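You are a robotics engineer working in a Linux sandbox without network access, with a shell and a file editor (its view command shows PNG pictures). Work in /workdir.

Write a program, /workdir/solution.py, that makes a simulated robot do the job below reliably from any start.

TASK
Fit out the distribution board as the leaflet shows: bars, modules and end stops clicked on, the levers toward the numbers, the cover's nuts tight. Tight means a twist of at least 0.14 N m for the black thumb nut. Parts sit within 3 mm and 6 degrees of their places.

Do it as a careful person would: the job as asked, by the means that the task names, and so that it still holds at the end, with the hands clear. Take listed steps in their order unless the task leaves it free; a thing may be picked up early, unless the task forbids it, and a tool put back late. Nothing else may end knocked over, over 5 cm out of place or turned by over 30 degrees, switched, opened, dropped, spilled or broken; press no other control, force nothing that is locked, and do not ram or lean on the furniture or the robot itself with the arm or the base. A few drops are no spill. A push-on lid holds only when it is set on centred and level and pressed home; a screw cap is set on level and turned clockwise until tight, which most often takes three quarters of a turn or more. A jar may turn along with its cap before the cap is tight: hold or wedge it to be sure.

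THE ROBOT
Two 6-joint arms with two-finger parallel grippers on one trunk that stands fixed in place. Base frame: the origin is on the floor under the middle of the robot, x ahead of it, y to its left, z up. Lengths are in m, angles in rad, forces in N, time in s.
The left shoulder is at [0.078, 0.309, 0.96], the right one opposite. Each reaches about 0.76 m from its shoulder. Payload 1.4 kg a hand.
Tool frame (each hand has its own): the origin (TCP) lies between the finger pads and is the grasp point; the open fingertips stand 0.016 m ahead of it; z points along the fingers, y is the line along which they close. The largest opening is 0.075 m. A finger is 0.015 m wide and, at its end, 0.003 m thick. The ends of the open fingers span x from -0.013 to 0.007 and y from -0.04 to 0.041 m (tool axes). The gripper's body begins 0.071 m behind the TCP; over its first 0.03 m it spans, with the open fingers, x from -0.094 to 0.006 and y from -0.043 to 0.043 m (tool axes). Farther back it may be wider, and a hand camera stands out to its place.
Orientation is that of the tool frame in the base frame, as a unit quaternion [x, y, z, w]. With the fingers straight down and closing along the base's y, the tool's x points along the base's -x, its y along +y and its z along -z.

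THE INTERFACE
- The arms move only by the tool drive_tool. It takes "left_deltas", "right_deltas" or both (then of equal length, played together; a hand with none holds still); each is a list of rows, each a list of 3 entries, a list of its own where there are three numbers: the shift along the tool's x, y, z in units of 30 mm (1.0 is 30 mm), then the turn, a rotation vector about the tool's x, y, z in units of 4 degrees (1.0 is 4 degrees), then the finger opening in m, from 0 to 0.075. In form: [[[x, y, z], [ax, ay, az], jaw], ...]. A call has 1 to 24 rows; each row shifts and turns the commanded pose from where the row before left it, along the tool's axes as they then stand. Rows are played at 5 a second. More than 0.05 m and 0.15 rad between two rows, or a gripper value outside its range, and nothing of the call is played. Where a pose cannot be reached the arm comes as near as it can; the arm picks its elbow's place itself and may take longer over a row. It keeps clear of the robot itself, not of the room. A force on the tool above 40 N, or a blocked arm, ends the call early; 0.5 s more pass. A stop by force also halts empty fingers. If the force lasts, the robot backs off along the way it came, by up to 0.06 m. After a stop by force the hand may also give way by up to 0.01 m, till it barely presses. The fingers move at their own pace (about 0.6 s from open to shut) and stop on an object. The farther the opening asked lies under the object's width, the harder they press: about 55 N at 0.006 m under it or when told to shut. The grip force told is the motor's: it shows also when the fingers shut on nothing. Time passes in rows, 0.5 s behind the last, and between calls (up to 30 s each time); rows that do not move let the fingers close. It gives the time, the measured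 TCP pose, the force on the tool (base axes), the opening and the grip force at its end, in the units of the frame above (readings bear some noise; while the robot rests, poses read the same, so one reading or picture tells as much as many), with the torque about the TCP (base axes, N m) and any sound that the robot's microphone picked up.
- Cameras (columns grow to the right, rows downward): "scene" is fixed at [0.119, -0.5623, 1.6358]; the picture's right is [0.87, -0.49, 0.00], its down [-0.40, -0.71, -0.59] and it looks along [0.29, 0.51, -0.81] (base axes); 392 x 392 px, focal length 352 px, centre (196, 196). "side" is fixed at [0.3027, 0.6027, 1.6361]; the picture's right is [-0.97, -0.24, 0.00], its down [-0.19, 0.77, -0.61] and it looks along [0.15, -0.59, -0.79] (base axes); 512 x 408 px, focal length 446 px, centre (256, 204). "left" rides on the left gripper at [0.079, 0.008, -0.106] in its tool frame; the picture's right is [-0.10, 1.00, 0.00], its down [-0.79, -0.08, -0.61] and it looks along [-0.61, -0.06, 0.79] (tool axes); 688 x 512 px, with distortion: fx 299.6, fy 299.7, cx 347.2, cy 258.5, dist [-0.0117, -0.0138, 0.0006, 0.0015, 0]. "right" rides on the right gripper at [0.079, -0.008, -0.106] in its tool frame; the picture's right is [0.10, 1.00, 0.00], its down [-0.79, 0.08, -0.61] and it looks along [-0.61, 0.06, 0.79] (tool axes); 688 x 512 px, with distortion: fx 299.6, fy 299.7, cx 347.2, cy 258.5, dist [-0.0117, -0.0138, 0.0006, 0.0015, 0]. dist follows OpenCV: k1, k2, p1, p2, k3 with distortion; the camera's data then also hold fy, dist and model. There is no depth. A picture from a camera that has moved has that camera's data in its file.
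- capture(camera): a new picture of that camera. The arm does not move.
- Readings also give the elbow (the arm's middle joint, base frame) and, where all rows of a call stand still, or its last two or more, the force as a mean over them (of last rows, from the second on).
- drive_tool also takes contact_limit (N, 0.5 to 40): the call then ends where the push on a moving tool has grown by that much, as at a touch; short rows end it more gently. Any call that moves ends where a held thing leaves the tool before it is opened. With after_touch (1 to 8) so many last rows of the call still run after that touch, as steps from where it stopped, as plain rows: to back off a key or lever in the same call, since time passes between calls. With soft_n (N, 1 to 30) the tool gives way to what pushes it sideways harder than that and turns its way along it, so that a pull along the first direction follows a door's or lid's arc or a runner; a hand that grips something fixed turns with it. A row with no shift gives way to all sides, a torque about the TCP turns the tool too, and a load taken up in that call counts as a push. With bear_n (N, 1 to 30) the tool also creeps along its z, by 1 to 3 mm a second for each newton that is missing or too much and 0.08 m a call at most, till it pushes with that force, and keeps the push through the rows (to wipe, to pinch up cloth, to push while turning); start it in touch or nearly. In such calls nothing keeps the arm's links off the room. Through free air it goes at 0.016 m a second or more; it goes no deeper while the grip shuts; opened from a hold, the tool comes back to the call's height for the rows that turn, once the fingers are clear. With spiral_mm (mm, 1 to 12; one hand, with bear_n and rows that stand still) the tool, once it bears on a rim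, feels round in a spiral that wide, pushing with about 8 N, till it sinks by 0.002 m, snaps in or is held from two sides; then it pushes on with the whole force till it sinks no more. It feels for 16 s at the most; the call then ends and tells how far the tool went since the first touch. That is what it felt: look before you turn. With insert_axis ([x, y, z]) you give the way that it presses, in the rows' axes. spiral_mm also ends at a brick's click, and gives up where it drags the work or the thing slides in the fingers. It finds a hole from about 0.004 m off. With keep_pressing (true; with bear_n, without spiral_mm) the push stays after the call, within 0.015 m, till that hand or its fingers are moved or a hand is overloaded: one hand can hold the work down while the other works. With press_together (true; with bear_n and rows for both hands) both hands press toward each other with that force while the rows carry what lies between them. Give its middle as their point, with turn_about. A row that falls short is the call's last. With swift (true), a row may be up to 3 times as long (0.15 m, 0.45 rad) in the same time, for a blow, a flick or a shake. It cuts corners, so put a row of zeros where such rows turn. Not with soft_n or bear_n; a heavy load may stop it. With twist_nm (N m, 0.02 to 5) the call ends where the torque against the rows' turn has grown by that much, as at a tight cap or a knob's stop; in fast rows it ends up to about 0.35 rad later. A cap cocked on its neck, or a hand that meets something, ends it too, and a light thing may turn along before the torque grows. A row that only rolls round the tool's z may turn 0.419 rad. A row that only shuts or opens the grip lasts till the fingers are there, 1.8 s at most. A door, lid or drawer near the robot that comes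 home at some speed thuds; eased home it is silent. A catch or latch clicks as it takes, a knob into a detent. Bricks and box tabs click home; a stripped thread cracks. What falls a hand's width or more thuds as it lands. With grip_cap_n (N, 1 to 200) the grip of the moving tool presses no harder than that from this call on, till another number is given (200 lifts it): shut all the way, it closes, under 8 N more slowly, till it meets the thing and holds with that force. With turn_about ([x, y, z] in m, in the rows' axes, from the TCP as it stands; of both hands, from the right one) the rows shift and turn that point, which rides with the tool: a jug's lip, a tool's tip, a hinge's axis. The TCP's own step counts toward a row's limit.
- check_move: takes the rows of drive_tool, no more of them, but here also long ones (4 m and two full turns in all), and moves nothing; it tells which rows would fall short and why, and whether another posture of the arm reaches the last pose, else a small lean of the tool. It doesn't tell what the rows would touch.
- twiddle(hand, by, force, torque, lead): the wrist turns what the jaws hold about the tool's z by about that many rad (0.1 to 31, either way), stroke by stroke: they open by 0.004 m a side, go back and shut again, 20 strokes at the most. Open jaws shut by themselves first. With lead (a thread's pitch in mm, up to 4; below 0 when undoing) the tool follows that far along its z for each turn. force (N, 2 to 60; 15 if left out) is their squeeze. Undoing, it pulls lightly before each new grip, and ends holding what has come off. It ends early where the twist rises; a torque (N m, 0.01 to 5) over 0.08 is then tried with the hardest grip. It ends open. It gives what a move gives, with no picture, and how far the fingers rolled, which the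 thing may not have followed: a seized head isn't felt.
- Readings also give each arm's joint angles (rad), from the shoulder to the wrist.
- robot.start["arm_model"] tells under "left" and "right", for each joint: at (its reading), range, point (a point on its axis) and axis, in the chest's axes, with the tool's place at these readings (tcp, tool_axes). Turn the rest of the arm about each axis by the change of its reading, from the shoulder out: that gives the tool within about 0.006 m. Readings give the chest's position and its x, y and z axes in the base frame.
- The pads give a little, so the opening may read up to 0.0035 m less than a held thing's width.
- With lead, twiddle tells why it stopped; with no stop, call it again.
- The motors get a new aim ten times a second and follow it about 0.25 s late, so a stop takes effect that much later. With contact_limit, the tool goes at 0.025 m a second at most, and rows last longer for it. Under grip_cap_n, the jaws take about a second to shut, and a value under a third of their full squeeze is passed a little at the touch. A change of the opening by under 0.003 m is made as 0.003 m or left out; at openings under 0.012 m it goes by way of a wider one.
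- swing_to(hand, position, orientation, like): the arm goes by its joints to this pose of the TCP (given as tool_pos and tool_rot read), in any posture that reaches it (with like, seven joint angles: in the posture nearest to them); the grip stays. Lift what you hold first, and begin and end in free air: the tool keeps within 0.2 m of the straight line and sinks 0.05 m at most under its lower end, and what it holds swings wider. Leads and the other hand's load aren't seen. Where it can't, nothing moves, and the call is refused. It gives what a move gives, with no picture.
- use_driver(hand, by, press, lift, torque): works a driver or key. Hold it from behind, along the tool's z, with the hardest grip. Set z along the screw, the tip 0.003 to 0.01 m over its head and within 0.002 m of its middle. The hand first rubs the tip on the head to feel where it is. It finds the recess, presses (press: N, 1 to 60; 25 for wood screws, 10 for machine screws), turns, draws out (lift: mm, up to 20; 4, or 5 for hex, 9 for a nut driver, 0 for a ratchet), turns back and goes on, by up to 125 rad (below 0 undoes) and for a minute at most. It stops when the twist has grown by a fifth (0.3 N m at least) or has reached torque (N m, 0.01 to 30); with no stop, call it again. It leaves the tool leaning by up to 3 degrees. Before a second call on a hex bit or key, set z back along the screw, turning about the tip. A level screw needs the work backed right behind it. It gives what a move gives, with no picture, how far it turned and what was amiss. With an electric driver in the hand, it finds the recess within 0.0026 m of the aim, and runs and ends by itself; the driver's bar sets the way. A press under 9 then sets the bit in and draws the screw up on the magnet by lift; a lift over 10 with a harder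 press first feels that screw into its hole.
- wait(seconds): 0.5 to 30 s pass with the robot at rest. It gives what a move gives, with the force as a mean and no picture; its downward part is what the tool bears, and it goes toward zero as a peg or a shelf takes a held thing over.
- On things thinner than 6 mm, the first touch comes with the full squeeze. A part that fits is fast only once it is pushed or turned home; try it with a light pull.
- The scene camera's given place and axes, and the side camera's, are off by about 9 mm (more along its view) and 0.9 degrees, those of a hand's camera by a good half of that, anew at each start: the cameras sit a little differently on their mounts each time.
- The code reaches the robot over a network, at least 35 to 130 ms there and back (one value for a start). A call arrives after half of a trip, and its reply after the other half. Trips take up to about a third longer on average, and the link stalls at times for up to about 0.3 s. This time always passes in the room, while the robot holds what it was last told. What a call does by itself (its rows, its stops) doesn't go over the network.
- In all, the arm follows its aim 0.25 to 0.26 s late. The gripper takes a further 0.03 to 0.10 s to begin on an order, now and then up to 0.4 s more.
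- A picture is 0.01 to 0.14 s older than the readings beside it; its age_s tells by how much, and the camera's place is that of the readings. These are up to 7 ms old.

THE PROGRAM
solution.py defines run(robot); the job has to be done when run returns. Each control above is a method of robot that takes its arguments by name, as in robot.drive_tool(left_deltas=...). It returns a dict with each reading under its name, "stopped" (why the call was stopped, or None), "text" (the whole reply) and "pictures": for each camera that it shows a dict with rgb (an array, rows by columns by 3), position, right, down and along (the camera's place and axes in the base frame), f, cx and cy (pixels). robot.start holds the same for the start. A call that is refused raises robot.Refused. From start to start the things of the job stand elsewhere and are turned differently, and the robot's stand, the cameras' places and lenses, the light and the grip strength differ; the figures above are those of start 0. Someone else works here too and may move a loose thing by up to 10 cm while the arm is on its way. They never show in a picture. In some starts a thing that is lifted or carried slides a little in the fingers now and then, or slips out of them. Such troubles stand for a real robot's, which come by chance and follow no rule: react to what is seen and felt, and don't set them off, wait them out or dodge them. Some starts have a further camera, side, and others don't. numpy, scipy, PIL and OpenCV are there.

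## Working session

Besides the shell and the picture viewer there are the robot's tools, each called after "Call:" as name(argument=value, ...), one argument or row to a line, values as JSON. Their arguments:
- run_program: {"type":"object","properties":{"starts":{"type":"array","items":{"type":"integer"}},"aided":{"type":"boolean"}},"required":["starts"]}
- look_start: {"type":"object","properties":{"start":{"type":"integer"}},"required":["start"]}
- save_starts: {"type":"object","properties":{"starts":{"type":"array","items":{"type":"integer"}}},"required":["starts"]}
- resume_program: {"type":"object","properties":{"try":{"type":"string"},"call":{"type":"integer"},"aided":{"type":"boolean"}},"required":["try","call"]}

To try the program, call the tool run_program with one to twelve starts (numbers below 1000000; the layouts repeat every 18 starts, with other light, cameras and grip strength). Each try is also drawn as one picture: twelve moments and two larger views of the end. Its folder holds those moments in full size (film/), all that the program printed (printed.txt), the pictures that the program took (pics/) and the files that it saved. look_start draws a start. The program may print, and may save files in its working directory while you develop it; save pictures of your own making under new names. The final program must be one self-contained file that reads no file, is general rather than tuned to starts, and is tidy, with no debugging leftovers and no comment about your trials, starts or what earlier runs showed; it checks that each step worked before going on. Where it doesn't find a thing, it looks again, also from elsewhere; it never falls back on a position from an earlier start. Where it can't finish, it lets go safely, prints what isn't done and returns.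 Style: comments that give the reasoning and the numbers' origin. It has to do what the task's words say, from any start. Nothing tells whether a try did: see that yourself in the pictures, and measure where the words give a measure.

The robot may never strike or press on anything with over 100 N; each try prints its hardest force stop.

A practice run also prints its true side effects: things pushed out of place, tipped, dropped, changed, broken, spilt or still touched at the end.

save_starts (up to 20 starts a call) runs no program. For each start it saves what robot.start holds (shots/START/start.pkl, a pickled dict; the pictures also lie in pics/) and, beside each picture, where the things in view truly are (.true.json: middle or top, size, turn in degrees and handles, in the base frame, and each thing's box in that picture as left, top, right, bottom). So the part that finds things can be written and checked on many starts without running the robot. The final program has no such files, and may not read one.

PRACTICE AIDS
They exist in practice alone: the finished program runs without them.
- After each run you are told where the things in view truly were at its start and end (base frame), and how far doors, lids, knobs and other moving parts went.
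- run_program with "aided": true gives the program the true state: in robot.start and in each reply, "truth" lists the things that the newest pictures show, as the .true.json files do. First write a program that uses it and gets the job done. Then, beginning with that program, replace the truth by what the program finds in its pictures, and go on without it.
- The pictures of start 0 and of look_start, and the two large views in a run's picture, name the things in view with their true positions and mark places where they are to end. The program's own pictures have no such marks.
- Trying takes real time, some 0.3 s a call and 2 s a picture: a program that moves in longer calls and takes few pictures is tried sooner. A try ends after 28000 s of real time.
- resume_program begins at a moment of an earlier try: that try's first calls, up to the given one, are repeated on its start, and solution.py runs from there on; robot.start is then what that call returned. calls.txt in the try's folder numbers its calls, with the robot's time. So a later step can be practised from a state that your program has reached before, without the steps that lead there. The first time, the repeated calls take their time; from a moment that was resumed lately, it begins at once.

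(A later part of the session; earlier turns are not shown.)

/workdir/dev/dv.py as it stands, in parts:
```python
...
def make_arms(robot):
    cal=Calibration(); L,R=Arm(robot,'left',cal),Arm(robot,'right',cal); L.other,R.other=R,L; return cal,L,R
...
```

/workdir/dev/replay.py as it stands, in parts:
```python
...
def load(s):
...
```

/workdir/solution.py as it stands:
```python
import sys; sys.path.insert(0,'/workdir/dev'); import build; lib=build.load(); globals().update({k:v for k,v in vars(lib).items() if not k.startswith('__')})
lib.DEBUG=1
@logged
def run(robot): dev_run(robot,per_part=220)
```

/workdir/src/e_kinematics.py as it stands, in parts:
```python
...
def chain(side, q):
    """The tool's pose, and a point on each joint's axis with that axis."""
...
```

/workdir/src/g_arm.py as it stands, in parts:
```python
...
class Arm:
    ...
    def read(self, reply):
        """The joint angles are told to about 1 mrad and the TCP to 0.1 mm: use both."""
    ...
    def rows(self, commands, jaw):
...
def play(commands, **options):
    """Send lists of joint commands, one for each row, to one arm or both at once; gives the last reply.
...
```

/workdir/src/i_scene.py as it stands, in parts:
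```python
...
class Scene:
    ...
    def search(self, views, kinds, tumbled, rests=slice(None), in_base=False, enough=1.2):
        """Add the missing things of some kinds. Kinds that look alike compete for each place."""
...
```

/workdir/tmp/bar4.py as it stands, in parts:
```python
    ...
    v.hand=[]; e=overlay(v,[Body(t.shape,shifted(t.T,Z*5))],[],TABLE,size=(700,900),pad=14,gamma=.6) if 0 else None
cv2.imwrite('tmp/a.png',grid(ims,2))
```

```bash
cd /workdir; cp solution.py dev/full.py; cat dev/head.txt > solution.py; cat >> solution.py <<'EOF'
lib.DEBUG=0
@logged
def run(robot):
    cal,L,R=make_arms(robot)
    q0=np.array([-0.45,0.15,1.75,1.2,1.57,0.0]); q0[0]=0.45
    play({R:[q0]*3})
    rng=np.random.default_rng(int(robot.start['left_tool_pos'][0]*1e4)); out=[]; t0=time.time()
    aim0,cmd0=R.aim,R.command
    while len(out)<450:
        q=rng.uniform(LOWEST+.1,HIGHEST-.1); T,P,_=chain(-1,q)
        if not(0.18<T[0,3]<0.45 and -0.3<T[1,3]<0.25 and 0.745<T[2,3]<1.05 and T[2,2]<0.3 and -0.5<q[0]<2.0 and q[2]>0.5): continue
        if min(P[3:5,0])>0.13 or max(P[3:5,1])<-0.3 or P[4,2]<0.8: continue
        path=[cmd0+(q-cmd0)*s for s in np.linspace(0.2,1,24)]
        R.aim=aim0; rows=R.rows(path,0.03)
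        try: r=robot.check_move(right_deltas=rows)
        except robot.Refused as e: print('refused',e); continue
        out.append((path,r['text']))
        if len(out)<4: print(r)
    pickle.dump(out,open('probe.pkl','wb'))
EOF
```

```text
(no output)
```

Call:
run_program(
  starts=[0],
)

```text
start 0: the program ran to its end; ended at 63 s after 451 calls; force stops 0; side effects: none; picture: runs/042_start0/film.png
truly, at the start (base frame, m): black cable entry middle [0.532, 0.367, 0.751], turned 145.0 degrees; black cable entry middle [0.541, -0.219, 0.751], turned 108.0 degrees; copper busbar middle [0.313, 0.073, 0.743], turned 101.0 degrees; board cover middle [0.676, -0.035, 0.771], turned -90.0 degrees; wide red main switch middle [0.365, 0.316, 0.758], turned -139.0 degrees; wide black leakage breaker middle [0.715, -0.26, 0.758], turned -85.0 degrees; yellow band breaker middle [0.575, 0.161, 0.778], turned -102.0 degrees; blue band breaker middle [0.343, 0.208, 0.778], turned -68.0 degrees; blue band breaker middle [0.594, -0.281, 0.778], turned -103.0 degrees; red band breaker middle [0.461, -0.242, 0.778], turned -87.0 degrees; green band breaker middle [0.472, 0.216, 0.778], turned -72.0 degrees; red band breaker middle [0.443, 0.141, 0.778], turned -90.0 degrees; green band breaker middle [0.424, -0.332, 0.778], turned -103.0 degrees; plain blank module middle [0.581, -0.366, 0.749], turned 35.0 degrees; grey end stop middle [0.691, 0.212, 0.745], turned -42.0 degrees; black thumb nut middle [0.381, 0.091, 0.747], turned 96.0 degrees
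truly, at the end (base frame, m): black cable entry middle [0.532, 0.367, 0.751], turned 145.0 degrees; black cable entry middle [0.541, -0.219, 0.751], turned 108.0 degrees; copper busbar middle [0.313, 0.073, 0.743], turned 101.0 degrees; board cover middle [0.676, -0.035, 0.771], turned -90.0 degrees; wide red main switch middle [0.365, 0.316, 0.758], turned -139.0 degrees; wide black leakage breaker middle [0.715, -0.26, 0.758], turned -85.0 degrees; yellow band breaker middle [0.575, 0.161, 0.778], turned -102.0 degrees; blue band breaker middle [0.343, 0.208, 0.778], turned -68.0 degrees; blue band breaker middle [0.594, -0.281, 0.778], turned -103.0 degrees; red band breaker middle [0.461, -0.242, 0.778], turned -87.0 degrees; green band breaker middle [0.472, 0.216, 0.778], turned -72.0 degrees; red band breaker middle [0.443, 0.141, 0.778], turned -90.0 degrees; green band breaker middle [0.424, -0.332, 0.778], turned -103.0 degrees; plain blank module middle [0.581, -0.366, 0.749], turned 35.0 degrees; grey end stop middle [0.691, 0.212, 0.745], turned -42.0 degrees; black thumb nut middle [0.381, 0.091, 0.747], turned 96.0 degrees
```

```bash
cd /workdir; d=$(ls -d runs/* | tail -1); echo $d; cut -c1-1500 $d/log.txt | head -8
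```

```text
runs/042_start0
{'stopped': None, 'text': "right hand would fall short: row 19, 20, 21, 22, 23, 24 (row 19: the arm would meet the robot's body; short by 0.004 m and 0.035 rad; no clear posture reaches the last pose from here; it does with the tool turned by [-0.401, -0.105, -0.332] rad about the base axes)", 'right hand would fall short': "row 19, 20, 21, 22, 23, 24 (row 19: the arm would meet the robot's body; short by 0.004 m and 0.035 rad; no clear posture reaches the last pose from here; it does with the tool turned by [-0.401, -0.105, -0.332] rad about the base axes)", 'pictures': {}}
{'stopped': None, 'text': "right hand would fall short: row 4, 5, 6, 7, 8, 9, 10, 11, 12, 13, 14, 15, 16, 17, 18, 19, 20, 21, 22, 23, 24 (row 4: the arm would meet the robot's body; short by 0.01 m and 0.07 rad; no clear posture reaches the last pose from here)", 'right hand would fall short': "row 4, 5, 6, 7, 8, 9, 10, 11, 12, 13, 14, 15, 16, 17, 18, 19, 20, 21, 22, 23, 24 (row 4: the arm would meet the robot's body; short by 0.01 m and 0.07 rad; no clear posture reaches the last pose from here)", 'pictures': {}}
{'stopped': None, 'text': "right hand would fall short: row 19, 20, 21, 22, 23, 24 (row 19: the arm would meet the robot's body; short by 0.006 m and 0.035 rad; no clear posture reaches the last pose from here)", 'right hand would fall short': "row 19, 20, 21, 22, 23, 24 (row 19: the arm would meet the robot's body; short by 0.006 m and 0.035 rad; no clear posture reaches the last pose from here)", 'pictures': {}}
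wall 185 cpu 5
```

```bash
cd /workdir; cat > tmp/b1.py <<'EOF'
exec(open('dev/head.txt').read())
import re
out=pickle.load(open('runs/042_start0/probe.pkl','rb'))
hit,free=[],[]
for path,text in out:
    m=re.search(r"\(row (\d+): ([^;]*);",text)
    if not m: free+=path[-3:]; continue
    k=int(m[1])-1
    if "robot's body" in m[2]:
        if k>0: hit.append(path[k]); free.append(path[k-1])
    else: free+=path[max(0,k-3):k]; 
hit,free=np.array(hit),np.array(free); print(len(hit),len(free))
from collections import Counter
print(Counter(re.search(r"\(row (\d+): ([^;]*);",t)[2] for p,t in out if '(row' in t))
im=np.full((900,1400,3),255,'u1')
for Q,c in((free,(0,160,0)),(hit,(0,0,255))):
    T,P,_=chain(-1,Q)
    for k,(j,ox) in enumerate(((3,0),(4,700))):
        for p in P[:,j]:
            cv2.circle(im,(int(ox+100+(p[1]+0.3)*1300),int(400-p[0]*1300)),2,c,-1)
            cv2.circle(im,(int(ox+100+np.hypot(p[0],p[1])*1300),int(880-(p[2]-0.78)*1000)),2,c,-1)
for ox in(0,700):
    for v in np.arange(-.3,.11,.1): cv2.putText(im,'%.1f'%v,(int(ox+100+(v+0.3)*1300),440),0,.5,0)
    for v in np.arange(0,.31,.1): cv2.putText(im,'%.1f'%v,(ox+20,int(400-v*1300)),0,.5,0); cv2.putText(im,'%.1f'%v,(int(ox+100+v*1300),895),0,.5,0); cv2.putText(im,'%.1f'%(v+.8),(ox+20,int(880-(v+.02)*1000)),0,.5,0)
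cv2.imwrite('tmp/a.png',im); pickle.dump((hit,free),open('tmp/body.pkl','wb'))
EOF
python tmp/b1.py
```

```text
232 886
Counter({"the arm would meet the robot's body": 232, 'the arm would meet the other arm': 3})
```

View /workdir/tmp/a.png

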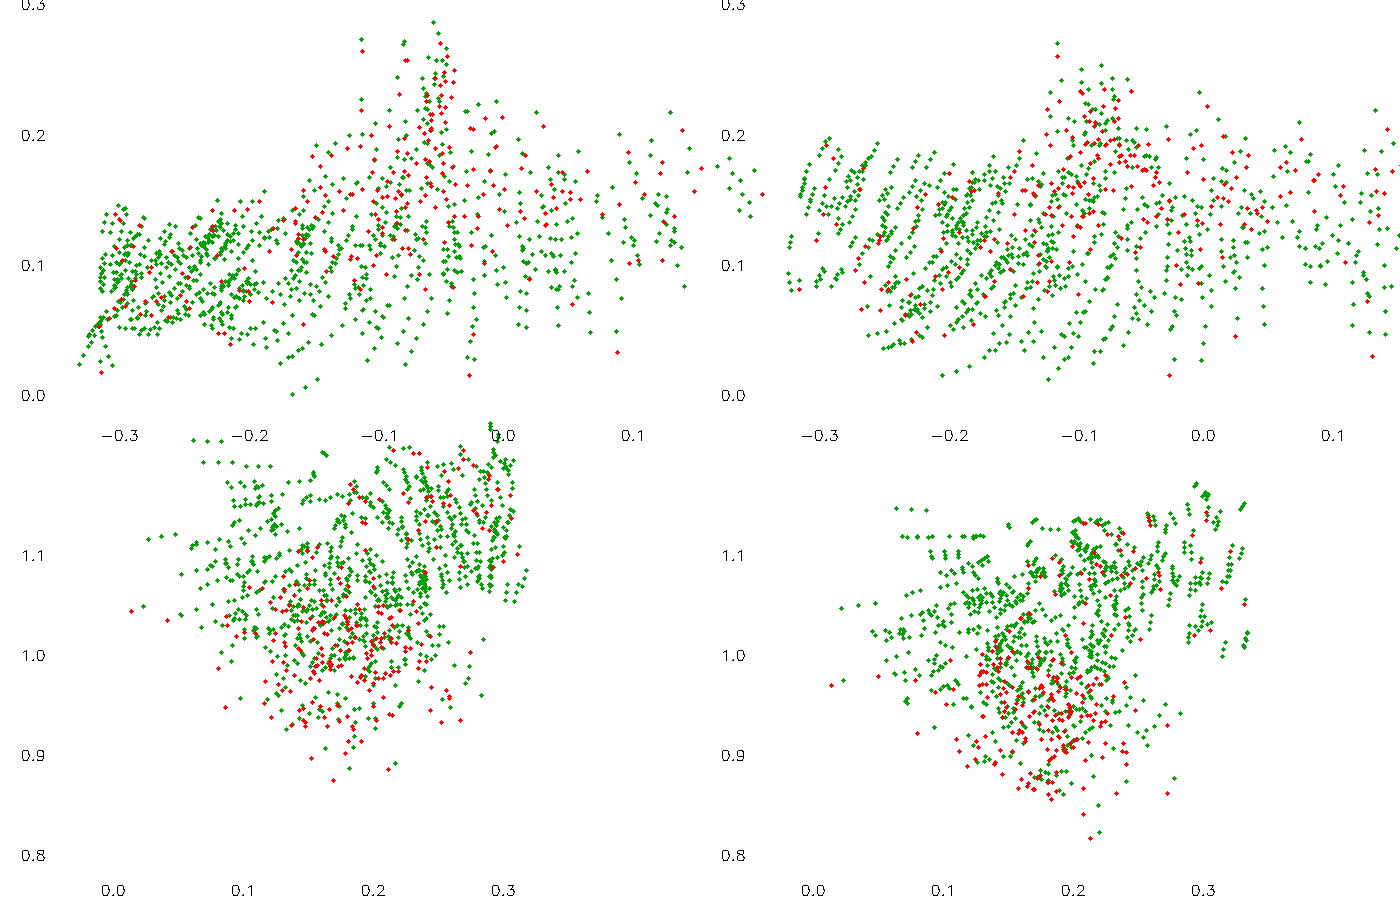

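```bash
cd /workdir; ls; wc -l src/*; cat dev/head.txt; cat dev/full.py; cat dev/dv.py
```

```text
backup
dev
lst.py
lst2.py
pics
runs
shots
solution.py
src
start0
tmp
up.py
   109 src/a_geom.py
   144 src/b_solids.py
   114 src/c_models.py
   310 src/d_vision.py
    91 src/e_kinematics.py
   113 src/f_calibration.py
   244 src/g_arm.py
   178 src/h_things.py
   308 src/i_scene.py
    72 src/j_routes.py
    55 src/k_grasps.py
   340 src/l_plan.py
    13 src/m_seats.py
   368 src/n_actions.py
   170 src/o_job.py
  2629 total
import sys; sys.path.insert(0,'/workdir/dev'); import build; lib=build.load(); globals().update({k:v for k,v in vars(lib).items() if not k.startswith('__')})
import sys; sys.path.insert(0,'/workdir/dev'); import build; lib=build.load(); globals().update({k:v for k,v in vars(lib).items() if not k.startswith('__')})
lib.DEBUG=1
@logged
def run(robot): dev_run(robot,per_part=220)
"""development helpers"""
import sys,pickle,glob,os,time
for _f in sorted(glob.glob('/workdir/src/[a-y]_*.py')): exec(compile(open(_f).read(),_f,'exec'))
DEBUG=False
np.set_printoptions(precision=3,suppress=True,linewidth=170)
def cam_pose(p): 
    U,_,V=np.linalg.svd(np.column_stack([p['right'],p['down'],p['along']])); return pose(p['position'],U@V)
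def grid(ims,n):
    ims=list(ims); h=max(i.shape[0] for i in ims); w=max(i.shape[1] for i in ims)
    ims=[cv2.copyMakeBorder(i,0,h-i.shape[0],0,w-i.shape[1],0) for i in ims]
    while len(ims)%n: ims.append(np.zeros_like(ims[0]))
    return np.vstack([np.hstack(ims[i:i+n]) for i in range(0,len(ims),n)])
def overlay(view,bodies,others,table,size=None,s=2,label='',pad=25,gamma=1.0,full=False):
    es=[Edges(view,[b],[o for o in list(bodies)+list(others) if o is not b],table,limit=3000) for b in bodies]
    uv=np.vstack([view.project(e.P) for e in es])
    x0=y0=0; x1,y1=view.size
    if len(uv) and not full:
        x0,y0=np.maximum(uv.min(0)-pad,0).astype(int); x1,y1=np.minimum(uv.max(0)+pad,view.size).astype(int)
    if size: s=min(size[0]/(x1-x0),size[1]/(y1-y0))
    im=np.ascontiguousarray(view.rgb[y0:y1,x0:x1,::-1])
    if gamma!=1: im=(255*(im/255.)**gamma).astype('u1')
    im=cv2.resize(im,None,fx=s,fy=s,interpolation=cv2.INTER_CUBIC)
    for e in es:
        if not len(e): continue
        uv,n,_=e.in_picture(view,e.P)
        for u,m in zip(uv,n):
            c=(u-[x0,y0]+0.5)*s-0.5; t=np.array([-m[1],m[0]])*2
            cv2.line(im,tuple(np.round((c-t)*16).astype(int)),tuple(np.round((c+t)*16).astype(int)),(255,0,255),1,cv2.LINE_AA,4)
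    im=np.ascontiguousarray(im[::-1,::-1]); cv2.putText(im,label,(3,14),0,0.5,(0,255,255),1); return im
def rectify(view,T,xr,yr,z,res,grid_mm=10):
    """picture on plane z of frame T; X up, Y left (mm)"""
    xs=np.arange(xr[1],xr[0],-res); ys=np.arange(yr[1],yr[0],-res)
    P=np.stack(np.broadcast_arrays(xs[:,None],ys[None,:],float(z)),-1)*MM
    uv=view.project(apply(T,P)).astype('f4'); im=cv2.remap(np.ascontiguousarray(view.rgb[...,::-1]),uv[...,0],uv[...,1],cv2.INTER_CUBIC)
    if grid_mm:
      for x in range(int(np.ceil(xr[0]/grid_mm))*grid_mm,int(xr[1]),grid_mm):
        cv2.putText(im,str(x),(0,int((xr[1]-x)/res)+4),0,0.35,(0,255,255))
        for y in range(int(np.ceil(yr[0]/grid_mm))*grid_mm,int(yr[1]),grid_mm): cv2.circle(im,(int(round((yr[1]-y)/res)),int(round((xr[1]-x)/res))),1,(255,0,255),-1)
      for y in range(int(np.ceil(yr[0]/grid_mm))*grid_mm,int(yr[1]),grid_mm): cv2.putText(im,str(y),(int((yr[1]-y)/res)-8,10),0,0.35,(0,255,255))
    return im
def refit_planes(shape,items,table,fixed=(),iters=4,sig=1.5,verbose=True,ps=0.01):
    """items: (view, T, others). Free offsets of all planes, with per-view poses. Prints changes."""
    nP=len(shape.planes); d=np.zeros(nP); tw=np.zeros((len(items),6))
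    E=[Edges(v,[Body(shape,T)],o,(table if table is not None else T),limit=3000) for v,T,o in items]
    for it in range(iters):
        span=[4,3,2.5,2,2,2][it]; N=nP+6*len(items); rows=[];res=[];ws=[]
        for k,((v,T,o),e) in enumerate(zip(items,E)):
            src=shape.source[e.index]; i1=shape.first[src[:,0]]+src[:,1]; i2=shape.first[src[:,0]]+src[:,2]
            A=np.stack([shape.planes[i1,:3],shape.planes[i2,:3]],1).astype(float); Ai=T[:3,:3]@np.linalg.pinv(A)
            P=e.P+Ai[:,:,0]*d[i1,None]+Ai[:,:,1]*d[i2,None]; P=apply(twisted(np.eye(4),tw[k],T[:3,3]),P)
            off,found,gain=e.measure(v,P,span); J=np.zeros((len(P),N)); r=np.arange(len(P))
            J[r,i1]=np.einsum('ij,ij->i',Ai[:,:,0],e.side)*gain; J[r,i2]=np.einsum('ij,ij->i',Ai[:,:,1],e.side)*gain
            J[:,nP+6*k:nP+6*k+6]=np.hstack([e.side,np.cross(P-T[:3,3],e.side)])*gain[:,None]
            rows.append(J); res.append(off); ws.append(found**2*e.weight*4)
        J=np.vstack(rows); r=np.concatenate(res); w0=np.concatenate(ws)
        pr=np.r_[np.full(nP,1/(sig*MM)**2),np.tile([1/ps**2]*3+[1/.03**2]*3,len(items))]
        for k,s in enumerate(shape.solids):
            sl=slice(shape.first[k],shape.first[k]+len(s.planes))
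            if s.print_only: pr[sl][np.abs(s.planes[:,2])>.9]=1e10
        for k,n in fixed:
            s=shape.solids[k]; pr[shape.first[k]:shape.first[k]+len(s.planes)][np.abs(s.planes[:,:3]@n)>.9]=1e11
        x=np.r_[d,tw.ravel()]; st=np.zeros(N)
        for _ in range(4):
            w=w0/(1+((r-J@st)/(0.35*span))**2)**2; H=J.T@(J*w[:,None])+np.diag(pr); st=np.linalg.solve(H,J.T@(w*r)-pr*x)
        x+=st; d=x[:nP]; tw=x[nP:].reshape(-1,6)
    sd=np.sqrt(np.diag(np.linalg.inv(H)))[:nP]; names=list(COLOURS)
    for k,s in enumerate(shape.solids):
        if s.smooth and len(s.planes)>8:
            sl=slice(shape.first[k],shape.first[k]+len(s.planes)); n=s.planes[:,:3]; m=np.abs(n[:,2])<.5
            W=1/sd[sl][m]; c=np.linalg.lstsq(np.c_[n[m,:2],np.ones(m.sum())]*W[:,None],d[sl][m]*W,rcond=None)[0]
            top=np.argmax(n[:,2]); print(k,names[s.paint],'rod centre',np.round((s.corners.mean(0)[:2]+c[:2])*1e3,1),'dr %.1f'%(c[2]*1e3),'top %.1f'%((s.corners[:,2].max()+d[sl][top])*1e3)); continue
        out=[]
        for ax in range(3):
            for sg in(-1,1):
                j=np.argmax(s.planes[:,ax]*sg); g=shape.first[k]+j
                out.append(('%6.1f'%(sg*(-s.planes[j,3]+d[g])*1e3))+('?' if sd[g]>0.6*MM else ' '))
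        print('%2d %-8s'%(k,names[s.paint]),'x',out[0],out[1],'y',out[2],out[3],'z',out[4],out[5])
    return [twisted(T,t) for (v,T,o),t in zip(items,tw)]
def logged(fn):
    import traceback
    def run(robot):
        sys.stdout=open('log.txt','w',buffering=1); t0=time.time()
        try: fn(robot)
        except Exception: traceback.print_exc(file=sys.stdout); sys.__stdout__.write('EXC\n')
        print('wall %.0f cpu %.0f'%(time.time()-t0,time.process_time()))
    return run
def make_arms(robot):
    cal=Calibration(); L,R=Arm(robot,'left',cal),Arm(robot,'right',cal); L.other,R.other=R,L; return cal,L,R
class Counted:
    """robot wrapper that counts calls and logs them"""
    def __init__(s,robot,n=0): s.__dict__.update(robot=robot,n=n,verbose=False,t=0)
    def __getattr__(s,k):
        v=getattr(s.robot,k)
        if not callable(v) or k=='Refused': return v
        def f(**kw):
            if s.n>s.__dict__.get('limit',1e9): raise Watchdog()
            s.n+=1; r=v(**kw); s.t=r.get('time_s',s.t); s.truth=r.get('truth',s.__dict__.get('truth'))
            extra={x:r[x] for x in r if not x.startswith(('left_','right_','chest','left joints allow','right joints allow','taken')) and x not in('time_s','text','pictures','stopped','truth','stops so far')}
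            if extra or r.get('stopped'): print('   [call %d %s]'%(s.n,k),r.get('stopped'),extra)
            return r
        return f
def _ids():
    d={'kind:'+k:v for k,v in KINDS.items()}; d.update({'shape:'+k:v.shape for k,v in KINDS.items()}); d.update(basekind=BASE_KIND,base=BASE,rest=REST); return d
def save_state(name,obj,robot):
    ids={id(v):k for k,v in _ids().items()}; ids[id(robot)]='robot'
    class P(pickle.Pickler):
        def persistent_id(s,o): return ids.get(id(o))
    P(open(name+'.state','wb')).dump((obj,robot.n)); print('STATE',name,'at call',robot.n,'t',robot.t)
def load_state(path,robot):
    ids=_ids(); ids['robot']=robot
    class U(pickle.Unpickler):
        def persistent_load(s,k): return ids[k]
    obj,robot.n=U(open(path,'rb')).load(); return obj
class Stub: pass
def offline(state,start):
    """load a state offline; gives (obj, viewer) where viewer(path, jaw) makes a View from a saved picture"""
    import json
    robot=Stub(); robot.start=pickle.load(open(f'/workdir/shots/{start}/start.pkl','rb'))
    o=load_state(state,robot); sc=o[0] if isinstance(o,tuple) else o
    cal,L,R=make_arms(robot); m0={'left':L.mount,'right':R.mount}
    def viewer(path,jaw):
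        p=json.load(open(path.replace('.png','.json'))); p['rgb']=cv2.imread(path)[...,::-1].copy()
        a=[a for a in sc.arms if a.name in os.path.basename(path)][0]
        a.q=inverse(a.side,camera_pose(p)@inv(m0[a.name]))[0]; a.width=jaw
        return sc.view(a,p)
    return o,viewer

def where(arm,S):
    d=inv(S)@arm.tool()@arm.grip; tr=[np.array(t['centre']) for t in arm.robot.__dict__.get('truth') or [] if arm.held and arm.held.kind.name.split()[-1] in t['name']]; tr=min(tr,key=lambda c:norm(c-arm.held.middle())) if tr else ''
    return 'off %s turn %s F %s w %.1f %s'%((d[:3,3]/MM).round(1),(rotvec(d[:3,:3])/DEG).round(1),arm.force,arm.width/MM,tr)
def show_steps(steps):
    return ' '.join('%s%s%d/%d'%(x.verb[:2],x.arm.name[0].upper(),round(np.degrees(np.arccos(np.clip(-(x.T@x.grasp@leaning(x.lean))[2,2],-1,1)))),round(x.width/MM))+'!'*bool(x.room<.01)+('~%d'%round(x.lean/DEG) if x.lean else '') for x in steps)
def debug_picture(scene,view):
    """remember the believed state with each picture, to draw overlays offline"""
    n=view.arm.robot.n
    st=dict(n=n,arm=view.arm.name,T=view.T,f=view.f,centre=view.centre,k=view.k,base=scene.base.T,things=[(t.kind.name,t.T,t.fitted,t.flat) for t in scene.things],hand=[b.T for b in view.hand],stand=[f.T for f in scene.fixtures],jpg=cv2.imencode('.jpg',view.rgb[...,::-1],[1,95])[1])
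    pickle.dump(st,open('looks.pkl','ab')); print('   [look %d %s]'%(n,view.arm.name))
def dev_run(robot,resume=None,first=0,last=99,per_part=170):
    """the job with checkpoints"""
    robot=Counted(robot)
    scene=load_state(resume,robot) if resume else Scene(robot)
    if not resume and not begin(scene): return
    for k,(name,place) in list(enumerate(SEATS))[first:last]:
        print('=====',k,name); save_state('p%d'%k,scene,robot); robot.limit=robot.n+per_part
        if not install(scene,KINDS[name],seat_of(scene,place)): print('GAVE UP',name); break
    else: save_state('p%d'%(k+1),scene,robot)
    robot.limit=robot.n+60; leave(scene); print('END t=%.0f calls %d'%(robot.t,robot.n))
    return scene

def grip_change(a,b):
    d=b@inv(a); return '%s%s'%(((apply(d,PAD)-PAD)/MM).round(1),(rotvec(d[:3,:3])/DEG).round(1))
def record_move(commands,part,q_before,reply):
    import inspect
    who=[f.function for f in inspect.stack(0)[2:5]]
    for a,qs in commands.items():
        pickle.dump(dict(n=a.robot.n,side=a.side,before=q_before[a],cmds=[qs[min(i,len(qs)-1)] for i in part],after=a.q,who=who,x=a.lag.x.copy(),held=a.held and a.held.kind.name,force=a.force,torque=a.torque,stopped=reply['stopped'],t=reply['time_s']),open('moves.pkl','ab'))
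class Watchdog(Exception): pass

def truth_of(arm,thing,word,T=None):
    """true centre of the nearest thing with that word in its name, minus the believed one; board axes via the cover"""
    tr=arm.robot.__dict__.get('truth') or []
    c=[np.array(t['centre']) for t in tr if word in t['name']]
    return min(c,key=lambda x:norm(x-thing.middle())) if c else None

def strip_test(arm,nut):
    arm.set_jaw(0.005,grip_cap_n=200)
    for k in range(3):
        tools=[twisted(arm.tool(),np.r_[0,0,0,0,0,-k*4*DEG],nut.middle()) for k in range(1,5)]
        try: arm.follow([arm.motors(T) for T in tools],free=False)
        except Trouble as e: print('   *',e); break
        print('   * full grip twist %.2f'%(arm.torque+cross(arm.tool()[:3,3]-nut.middle(),arm.force))[2],[t['yaw'] for t in arm.robot.truth or [] if 'nut' in t['name']])
```

```bash
cd /workdir; cat src/a_geom.py src/b_solids.py src/c_models.py
```

```text
import contextlib
import itertools
import math
from collections import namedtuple

import cv2
import numpy as np
from scipy.spatial import ConvexHull
from scipy.spatial.distance import cdist
from scipy.spatial.transform import Rotation

cv2.setNumThreads(1)
MM = 1e-3
DEG = math.pi / 180
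X, Y, Z = np.eye(3)


# ---------------------------------------------------------------------------
# Poses (4 x 4 matrices). A twist is [shift, rotation vector] about a pivot.
# ---------------------------------------------------------------------------
def rx(a):
    c, s = math.cos(a), math.sin(a)
    return np.array([[1.0, 0, 0], [0, c, -s], [0, s, c]])


def ry(a):
    c, s = math.cos(a), math.sin(a)
    return np.array([[c, 0, s], [0, 1.0, 0], [-s, 0, c]])


def rz(a):
    c, s = math.cos(a), math.sin(a)
    return np.array([[c, -s, 0], [s, c, 0], [0, 0, 1.0]])


def skew(v):
    return np.array([[0, -v[2], v[1]], [v[2], 0, -v[0]], [-v[1], v[0], 0.0]])


def cross(a, b):
    return np.array([a[1] * b[2] - a[2] * b[1], a[2] * b[0] - a[0] * b[2], a[0] * b[1] - a[1] * b[0]])


def norm(v):
    return math.sqrt(float(np.dot(v, v)))


def unit(v):
    return np.asarray(v, float) / max(norm(v), 1e-12)


def rot(v):
    a = norm(v)
    if a < 1e-12:
        return np.eye(3)
    k = skew(np.asarray(v) / a)
    return np.eye(3) + math.sin(a) * k + (1 - math.cos(a)) * k @ k


def rotvec(R):
    v = 0.5 * np.array([R[2, 1] - R[1, 2], R[0, 2] - R[2, 0], R[1, 0] - R[0, 1]])
    s, c = norm(v), 0.5 * (np.trace(R) - 1)
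    if c < -0.9:
        return Rotation.from_matrix(R).as_rotvec()
    return v * (math.atan2(s, c) / s) if s > 1e-12 else v


def pose(p=(0, 0, 0), R=None):
    T = np.eye(4)
    T[:3, 3] = p
    if R is not None:
        T[:3, :3] = R
    return T


def inv(T):
    return pose(-T[:3, :3].T @ T[:3, 3], T[:3, :3].T)


def apply(T, P):
    return np.asarray(P) @ T[:3, :3].T + T[:3, 3]


def shifted(T, d):
    return pose(T[:3, 3] + d, T[:3, :3])


def twisted(T, twist, pivot=None):
    pivot = T[:3, 3] if pivot is None else pivot
    Q = rot(twist[3:])
    return pose(pivot + Q @ (T[:3, 3] - pivot) + twist[:3], Q @ T[:3, :3])


def twist_between(A, B):
    """The twist about A's origin that takes A to B."""
    return np.concatenate([B[:3, 3] - A[:3, 3], rotvec(B[:3, :3] @ A[:3, :3].T)])


def blend(A, B, s):
    return twisted(A, s * twist_between(A, B))


def frame(y, z):
    """The rotation with the given y and z axes."""
    return np.column_stack([cross(y, z), y, z])


def heading(T, axis=0):
    return math.atan2(T[1, axis], T[0, axis])


# ---------------------------------------------------------------------------
# Shapes. Every thing is a set of convex solids, which serve for predicting
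# its edges in a picture and for keeping clear of it.
# ---------------------------------------------------------------------------
# Rough colours in even light. Only the direction of the step from one colour
# to the next is used, so a colour cast does not matter.
COLOURS = {
    "wood": (165, 122, 72), "plastic": (200, 197, 189), "paper": (222, 220, 214), "rail": (150, 153, 158),
    "slot": (70, 70, 72), "black": (36, 36, 36), "grey": (108, 110, 112), "rib": (88, 92, 100),
    "red": (180, 38, 32), "yellow": (215, 170, 42), "blue": (48, 86, 170), "green": (50, 148, 68),
    "orange": (215, 95, 30), "copper": (185, 88, 38), "brass": (175, 140, 50), "steel": (170, 170, 170),
    "charcoal": (66, 66, 68), "hole": (20, 18, 16), "tab": (135, 138, 145), "stand": (150, 108, 66), "finger": (52, 52, 52), "unknown": (128, 128, 128),
}
PAINT = {name: i for i, name in enumerate(COLOURS)}
PALETTE = np.array(list(COLOURS.values()), float)


class Solid:
    """The convex hull of some points (given in mm, kept in m)."""

    def __init__(self, points, paint, print_only=False, smooth=False):
        self.corners = np.array(points, float) * MM
        self.paint, self.print_only, self.smooth = PAINT[paint], print_only, smooth
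        planes = ConvexHull(self.corners / MM).equations
        self.planes = planes[np.unique(np.round(planes, 4) + 0.0, axis=0, return_index=True)[1]] * [1, 1, 1, MM]

    def edges(self):
        on = np.abs(self.corners @ self.planes[:, :3].T + self.planes[:, 3]) < 1e-7
        shared = on.T.astype(int) @ on
        for i, j in zip(*np.nonzero(np.triu(shared, 1) == 2)):
            a, b = self.corners[on[:, i] & on[:, j]]
            # A print has no thickness to speak of: its outline is that of its top.
            if not self.print_only or min(a[2], b[2]) > self.corners[:, 2].max() - 1e-7:
                yield a, b, i, j


def box(xs, ys, zs, paint, print_only=False):
    return Solid([(x, y, z) for x in xs for y in ys for z in zs], paint, print_only)


def decal(xs, ys, z, paint, layer=1):
    return box(xs, ys, (z - 0.01, z + 0.02 * layer), paint, True)


def rod(x, y, radius, zs, paint, sides=12, print_only=False):
    ring = [(x + radius * math.cos(a), y + radius * math.sin(a)) for a in np.arange(sides) * 2 * math.pi / sides]
    return Solid([(u, v, z) for u, v in ring for z in zs], paint, print_only, True)


class Shape:
    def __init__(self, solids, spacing=3.0):
        self.solids = solids
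        self.planes = np.vstack([s.planes for s in solids]).astype(np.float32)
        self.first = np.cumsum([0] + [len(s.planes) for s in solids])[:-1]
        self.paints = np.array([s.paint for s in solids])
        corners = np.vstack([s.corners for s in solids])
        self.low, self.high = corners.min(0), corners.max(0)
        self.lows = np.array([s.corners.min(0) for s in solids], np.float32)
        self.highs = np.array([s.corners.max(0) for s in solids], np.float32)
        self.middle, self.radius = (self.low + self.high) / 2, norm(self.high - self.low) / 2
        self.corners = np.vstack([s.corners for s in solids if not s.print_only])
        points, tangents, source = [], [], []
        for k, s in enumerate(solids):
            for a, b, i, j in s.edges():
                length = norm(b - a) / MM
                if length < (1.0 if s.smooth else 1.9):
                    continue
                # Long edges get their samples farther apart: they would outvote the short ones.
                n = max(1, round(length / (spacing * max(1.0, math.sqrt(length / 40)))))
                for f in (np.arange(n) + 0.5) / n:
                    points.append(a + f * (b - a))
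                    tangents.append(unit(b - a))
                    source.append((k, i, j))
        points = np.array(points)
        outside = self.depth(points) > -0.2 * MM
        self.points, self.tangents, self.source = points[outside], np.array(tangents)[outside], np.array(source)[outside]

    def depth(self, P):
        """Signed distance of points to the shape (negative inside; a little short near edges)."""
        d = np.asarray(P, np.float32) @ self.planes[:, :3].T + self.planes[:, 3]
        return np.maximum.reduceat(d, self.first, axis=1).min(1)

    def cast(self, origin, rays):
        """Distance, paint and normal where the rays first meet the shape."""
        slope = rays.astype(np.float32) @ self.planes[:, :3].T
        slope[slope == 0] = 1e-9
        t = -(self.planes[:, :3] @ origin.astype(np.float32) + self.planes[:, 3]) / slope
        entering = np.where(slope < 0, t, np.float32(-np.inf))
        near = np.maximum.reduceat(entering, self.first, axis=1)
        far = np.minimum.reduceat(np.where(slope < 0, np.float32(np.inf), t), self.first, axis=1)
        near[(near > far) | (near < 0)] = np.inf
        k = near.argmin(1)
        dist = near[np.arange(len(k)), k]
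        face = (entering == dist[:, None]).argmax(1)
        return dist, self.paints[k], self.planes[face, :3]


class Body:
    """A shape at a pose."""

    def __init__(self, shape, T):
        self.shape, self.T = shape, T

    def middle(self):
        return apply(self.T, self.shape.middle)


def cast(bodies, origin, rays, table):
    """What unit rays from one point meet first: distance, paint, normal and the body's index (-1: the table)."""
    normal = np.tile(table[:3, 2], (len(rays), 1))
    dist = ((table[:3, 3] - origin) @ table[:3, 2]) / np.minimum(rays @ table[:3, 2], -1e-3)
    paint, owner = np.full(len(rays), PAINT["wood"]), np.full(len(rays), -1)
    for k, body in enumerate(bodies):
        R, shape = body.T[:3, :3], body.shape
        o, d = (origin - body.T[:3, 3]) @ R, rays @ R
        d[d == 0] = 1e-9
        a, b = (shape.low - 1e-4 - o) / d, (shape.high + 1e-4 - o) / d
        enter, leave = np.minimum(a, b).max(1), np.maximum(a, b).min(1)
        chosen = np.nonzero((enter <= leave) & (leave > 0) & (enter < dist))[0]
        for i in range(0, len(chosen), 1500):
            sel = chosen[i:i + 1500]
            t, p, n = shape.cast(o, d[sel])
            hit = t < dist[sel] + 1e-4 * (owner[sel] < 0)
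            sel = sel[hit]
            dist[sel], paint[sel], normal[sel], owner[sel] = t[hit], p[hit], n[hit] @ R.T, k
    return dist, paint, normal, owner


def clearance(bodies, obstacles, enough=0.03):
    """The least gap between two sets of bodies, negative where they overlap; larger gaps than `enough` read as that."""
    least = enough
    for a in bodies:
        for b in obstacles:
            if norm(a.middle() - b.middle()) - a.shape.radius - b.shape.radius < least:
                relative = inv(b.T) @ a.T
                # Two convex solids that overlap have an edge of one inside the other.
                for points, shape in ((apply(relative, a.shape.points), b.shape), (apply(inv(relative), b.shape.points), a.shape)):
                    margin = max(least, 0.0)
                    points = points[((points > shape.low - margin) & (points < shape.high + margin)).all(1)]
                    if len(points):
                        least = min(least, float(shape.depth(points).min()))
    return least


# ---------------------------------------------------------------------------
# The parts (mm, measured in close pictures). Each is given as it sits in the
# board: x away from the robot, y along the rail, origin under its middle.
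# ---------------------------------------------------------------------------
FLOOR, RAIL_TOP, WALL_TOP, POST_TOP = 4.0, 11.5, 26.0, 67.0
FOOT = 6.5  # height at which modules and end stops stand when on the rail
STUD_Y = 133.0
THREAD, PITCH = 6.0, 1.0  # a nut drops onto the thread so far above the cover, and goes down so much with a turn
SEAT_BORDERS = (122, 108, 72, 36, 18, 0, -18, -36, -54, -72, -90, -108, -122)
BANDS = ("red", "black", "yellow", "blue", "blue", "red", "green", "red", "green")


def make_base():
    walls = (FLOOR, WALL_TOP)
    solids = [box((-80, 80), (-146, 146), (0, FLOOR), "plastic"), box((76, 80), (-146, 146), walls, "plastic"),
              box((-80, -76), (-47.5, 47.5), walls, "plastic"), box((-17.5, 17.5), (-122, 122), (FLOOR, RAIL_TOP), "rail")]
    for s in (1, -1):
        solids += [box((-76, 76), (s * 142, s * 146), walls, "plastic"),
                   box((-80, -76), (s * 72.5, s * 146), walls, "plastic"),
                   box((s * 27, s * 33), (-119, 119), (FLOOR, FOOT), "plastic"),
                   box((53, 69), (s * 15, s * 109), (FLOOR, 13), "plastic"),
                   rod(0, s * STUD_Y, 5.7, (FLOOR, POST_TOP), "plastic"), rod(0, s * STUD_Y, 2.9, (POST_TOP, 79.5), "steel"),
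                   rod(61, s * 24, 2.4, (13, 19), "plastic", 8), rod(61, s * 100, 2.4, (13, 19), "plastic", 8)]
    solids += [decal((-52, -44), ys, FLOOR, band) for *ys, band in zip(SEAT_BORDERS[1:], SEAT_BORDERS[2:], BANDS)]
    solids += [decal((-3, 3), (a - 3, b + 3), RAIL_TOP, "slot") for a, b in zip(SEAT_BORDERS, SEAT_BORDERS[1:])]
    return Shape(solids)


def make_module(width, band):
    h = width / 2 - 0.2
    solids = [box((-42.5, 42.5), (-h, h), (5, 46), "plastic"), box((-22.5, 22.5), (-h, h), (46, 70), "plastic"),
              box((-42.5, -18), (-h, h), (0, 5), "plastic"), box((18, 42.5), (-h, h), (0, 5), "plastic")]
    if band:
        solids += [box((-18.7, -12.8), (3 - h, h - 3), (70, 76), band), decal((8, 21.3), (1 - h, h - 1), 70, band),
                   decal((-13, -3), (3 - h, h - 3), 70, "slot")]
        solids += [decal((s * 34.6, s * 38.4), (y - 4.4, y + 4.4), 46, "black")
                   for s in (1, -1) for y in ((0,) if width < 20 else (-9, 9))]
    if band == "black":  # the leakage breaker's test button
        solids.append(box((10.5, 18.5), (-12, -1), (70, 71.5), "orange"))
    return Shape(solids, 2.5)


def make_bar(colour):
    return Shape([box((-6.05, 6.05), (-44.9, 44.9), (0, 13.8), colour), box((-3.9, 3.9), (-39.9, 39.9), (13.8, 21.7), "brass")], 2.5)


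def make_busbar():
    solids = [box((-3, 3), (-62, 62), (7.4, 12.4), "copper")]
    solids += [box((-1, 1), (y - 3, y + 3), (0, 7.4), "copper") for y in range(-54, 55, 18)]
    solids += [box((-3, 3), (y - 8.8, y + 8.8), (12.4, 20.4), "tab") for y in (-40, 0, 40)]
    return Shape(solids, 2.0)


def make_cover():
    top = (40, 43)
    solids = []
    for s in (1, -1):
        solids += [box((s * 23.5, s * 80), (-146, 146), top, "plastic"),
                   box((-23.5, 23.5), (s * 108.5, s * 146), top, "plastic"),
                   box((s * 77, s * 80), (-146, 146), (0, top[0]), "plastic"),
                   box((-77, 77), (s * 143, s * 146), (0, top[0]), "plastic"),
                   box((s * 53.2, s * 59.4), (-70, 70), (top[1], 61), "rib"),
                   rod(0, s * STUD_Y, 3.3, (top[1] - 0.01, top[1] + 0.02), "slot", 10, True)]
        for layer, (paint, half, near, far) in enumerate((("black", 14.5, 39.5, 65.5), ("yellow", 11.5, 42.5, 64))):
            corners = ((far, 95 - half), (far, 95 + half), (near, 95))
            solids.append(Solid([(s * x, -s * y, top[1] + dz) for x, y in corners for dz in (-0.01, 0.02 + 0.02 * layer)],
                                paint, True))
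    return Shape(solids)


BASE, COVER, BUSBAR = make_base(), make_cover(), make_busbar()
STOP = Shape([box((-24, 24), (-5, 5), (5, 40), "grey"), box((-24, -18), (-5, 5), (0, 5), "grey"),
              box((18, 24), (-5, 5), (0, 5), "grey")], 2.0)
ENTRY = Shape([box((-6.85, -2.6), (-15.6, 15.6), (0, 21.1), "black"), box((2.6, 6.85), (-15.6, 15.6), (0, 21.1), "black"),
               box((-2.6, 2.6), (-12, 12), (0, 21.1), "black")], 2.0)
NUT = Shape([rod(0, 0, 11, (4, 13.8), "charcoal", 20), rod(0, 0, 6, (0, 4), "charcoal"),
             rod(0, 0, 3.2, (13.79, 13.82), "hole", 10, True)], 2.0)
REST = Shape([box((s * 1.7, s * 11), (-65, 65), (0, 12), "stand") for s in (1, -1)])


# A finger in slices: z, its back and front in x, and its thickness (tool frame, from its outline in the hand's camera).
FINGER_SLICES = ((16.5, -5, 6, 2.5), (7, -14.2, 7, 3.6), (-3, -21.4, 6.5, 5.6), (-15, -28, 7.2, 7.8),
                 (-29, -36.7, 7, 14.2), (-45, -50, 7, 21))


def make_finger(s, paint, pad=0.0):
    rings = [[(x, s * y, z + pad) for x in (back - pad, front + pad) for y in (0.45 - pad, 0.45 + thick + pad)]
             for z, back, front, thick in FINGER_SLICES]
    root = [(x, s * y, z) for x, z in ((9, -72), (9, -43), (-95, -46), (-95, -72)) for y in (-0.5, 26)]
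    return Shape([Solid(a + b, paint) for a, b in zip(rings, rings[1:])] + [Solid(root, "unknown")], 2.5)


def make_palm(side):
    """The gripper's body, the wrist and the camera, whose own front is left out so as not to block its view."""
    lens = pose((79, 8 * side, -106), ry(-37.5 * DEG))
    camera = apply(lens, [(x, y, z) for x in (-22, 22) for y in (-23, 23) for z in (-14, -30)])
    return Shape([box((-95, 10), (-47, 47), (-101, -50), "unknown"), rod(-44, 0, 35, (-205, -101), "unknown", 8),
                  Solid(camera, "unknown"), box((-15, 62), (-20, 20), (-140, -122), "unknown")], 7.0)


PAD = np.array([0, 0, 0.01])  # the middle of the pads at the fingertips
FINGERS = [make_finger(s, "finger") for s in (1, -1)]
FINGER_MASKS = [make_finger(s, "unknown", 0.8) for s in (1, -1)]
PALMS = {side: make_palm(side) for side in (1, -1)}


def fingers_at(shapes, T, jaw):
    return [Body(shape, T @ pose((0, s * jaw / 2, 0))) for s, shape in zip((1, -1), shapes)]


def hand_at(side, T, jaw):
    return fingers_at(FINGERS, T, jaw) + [Body(PALMS[side], T)]
```

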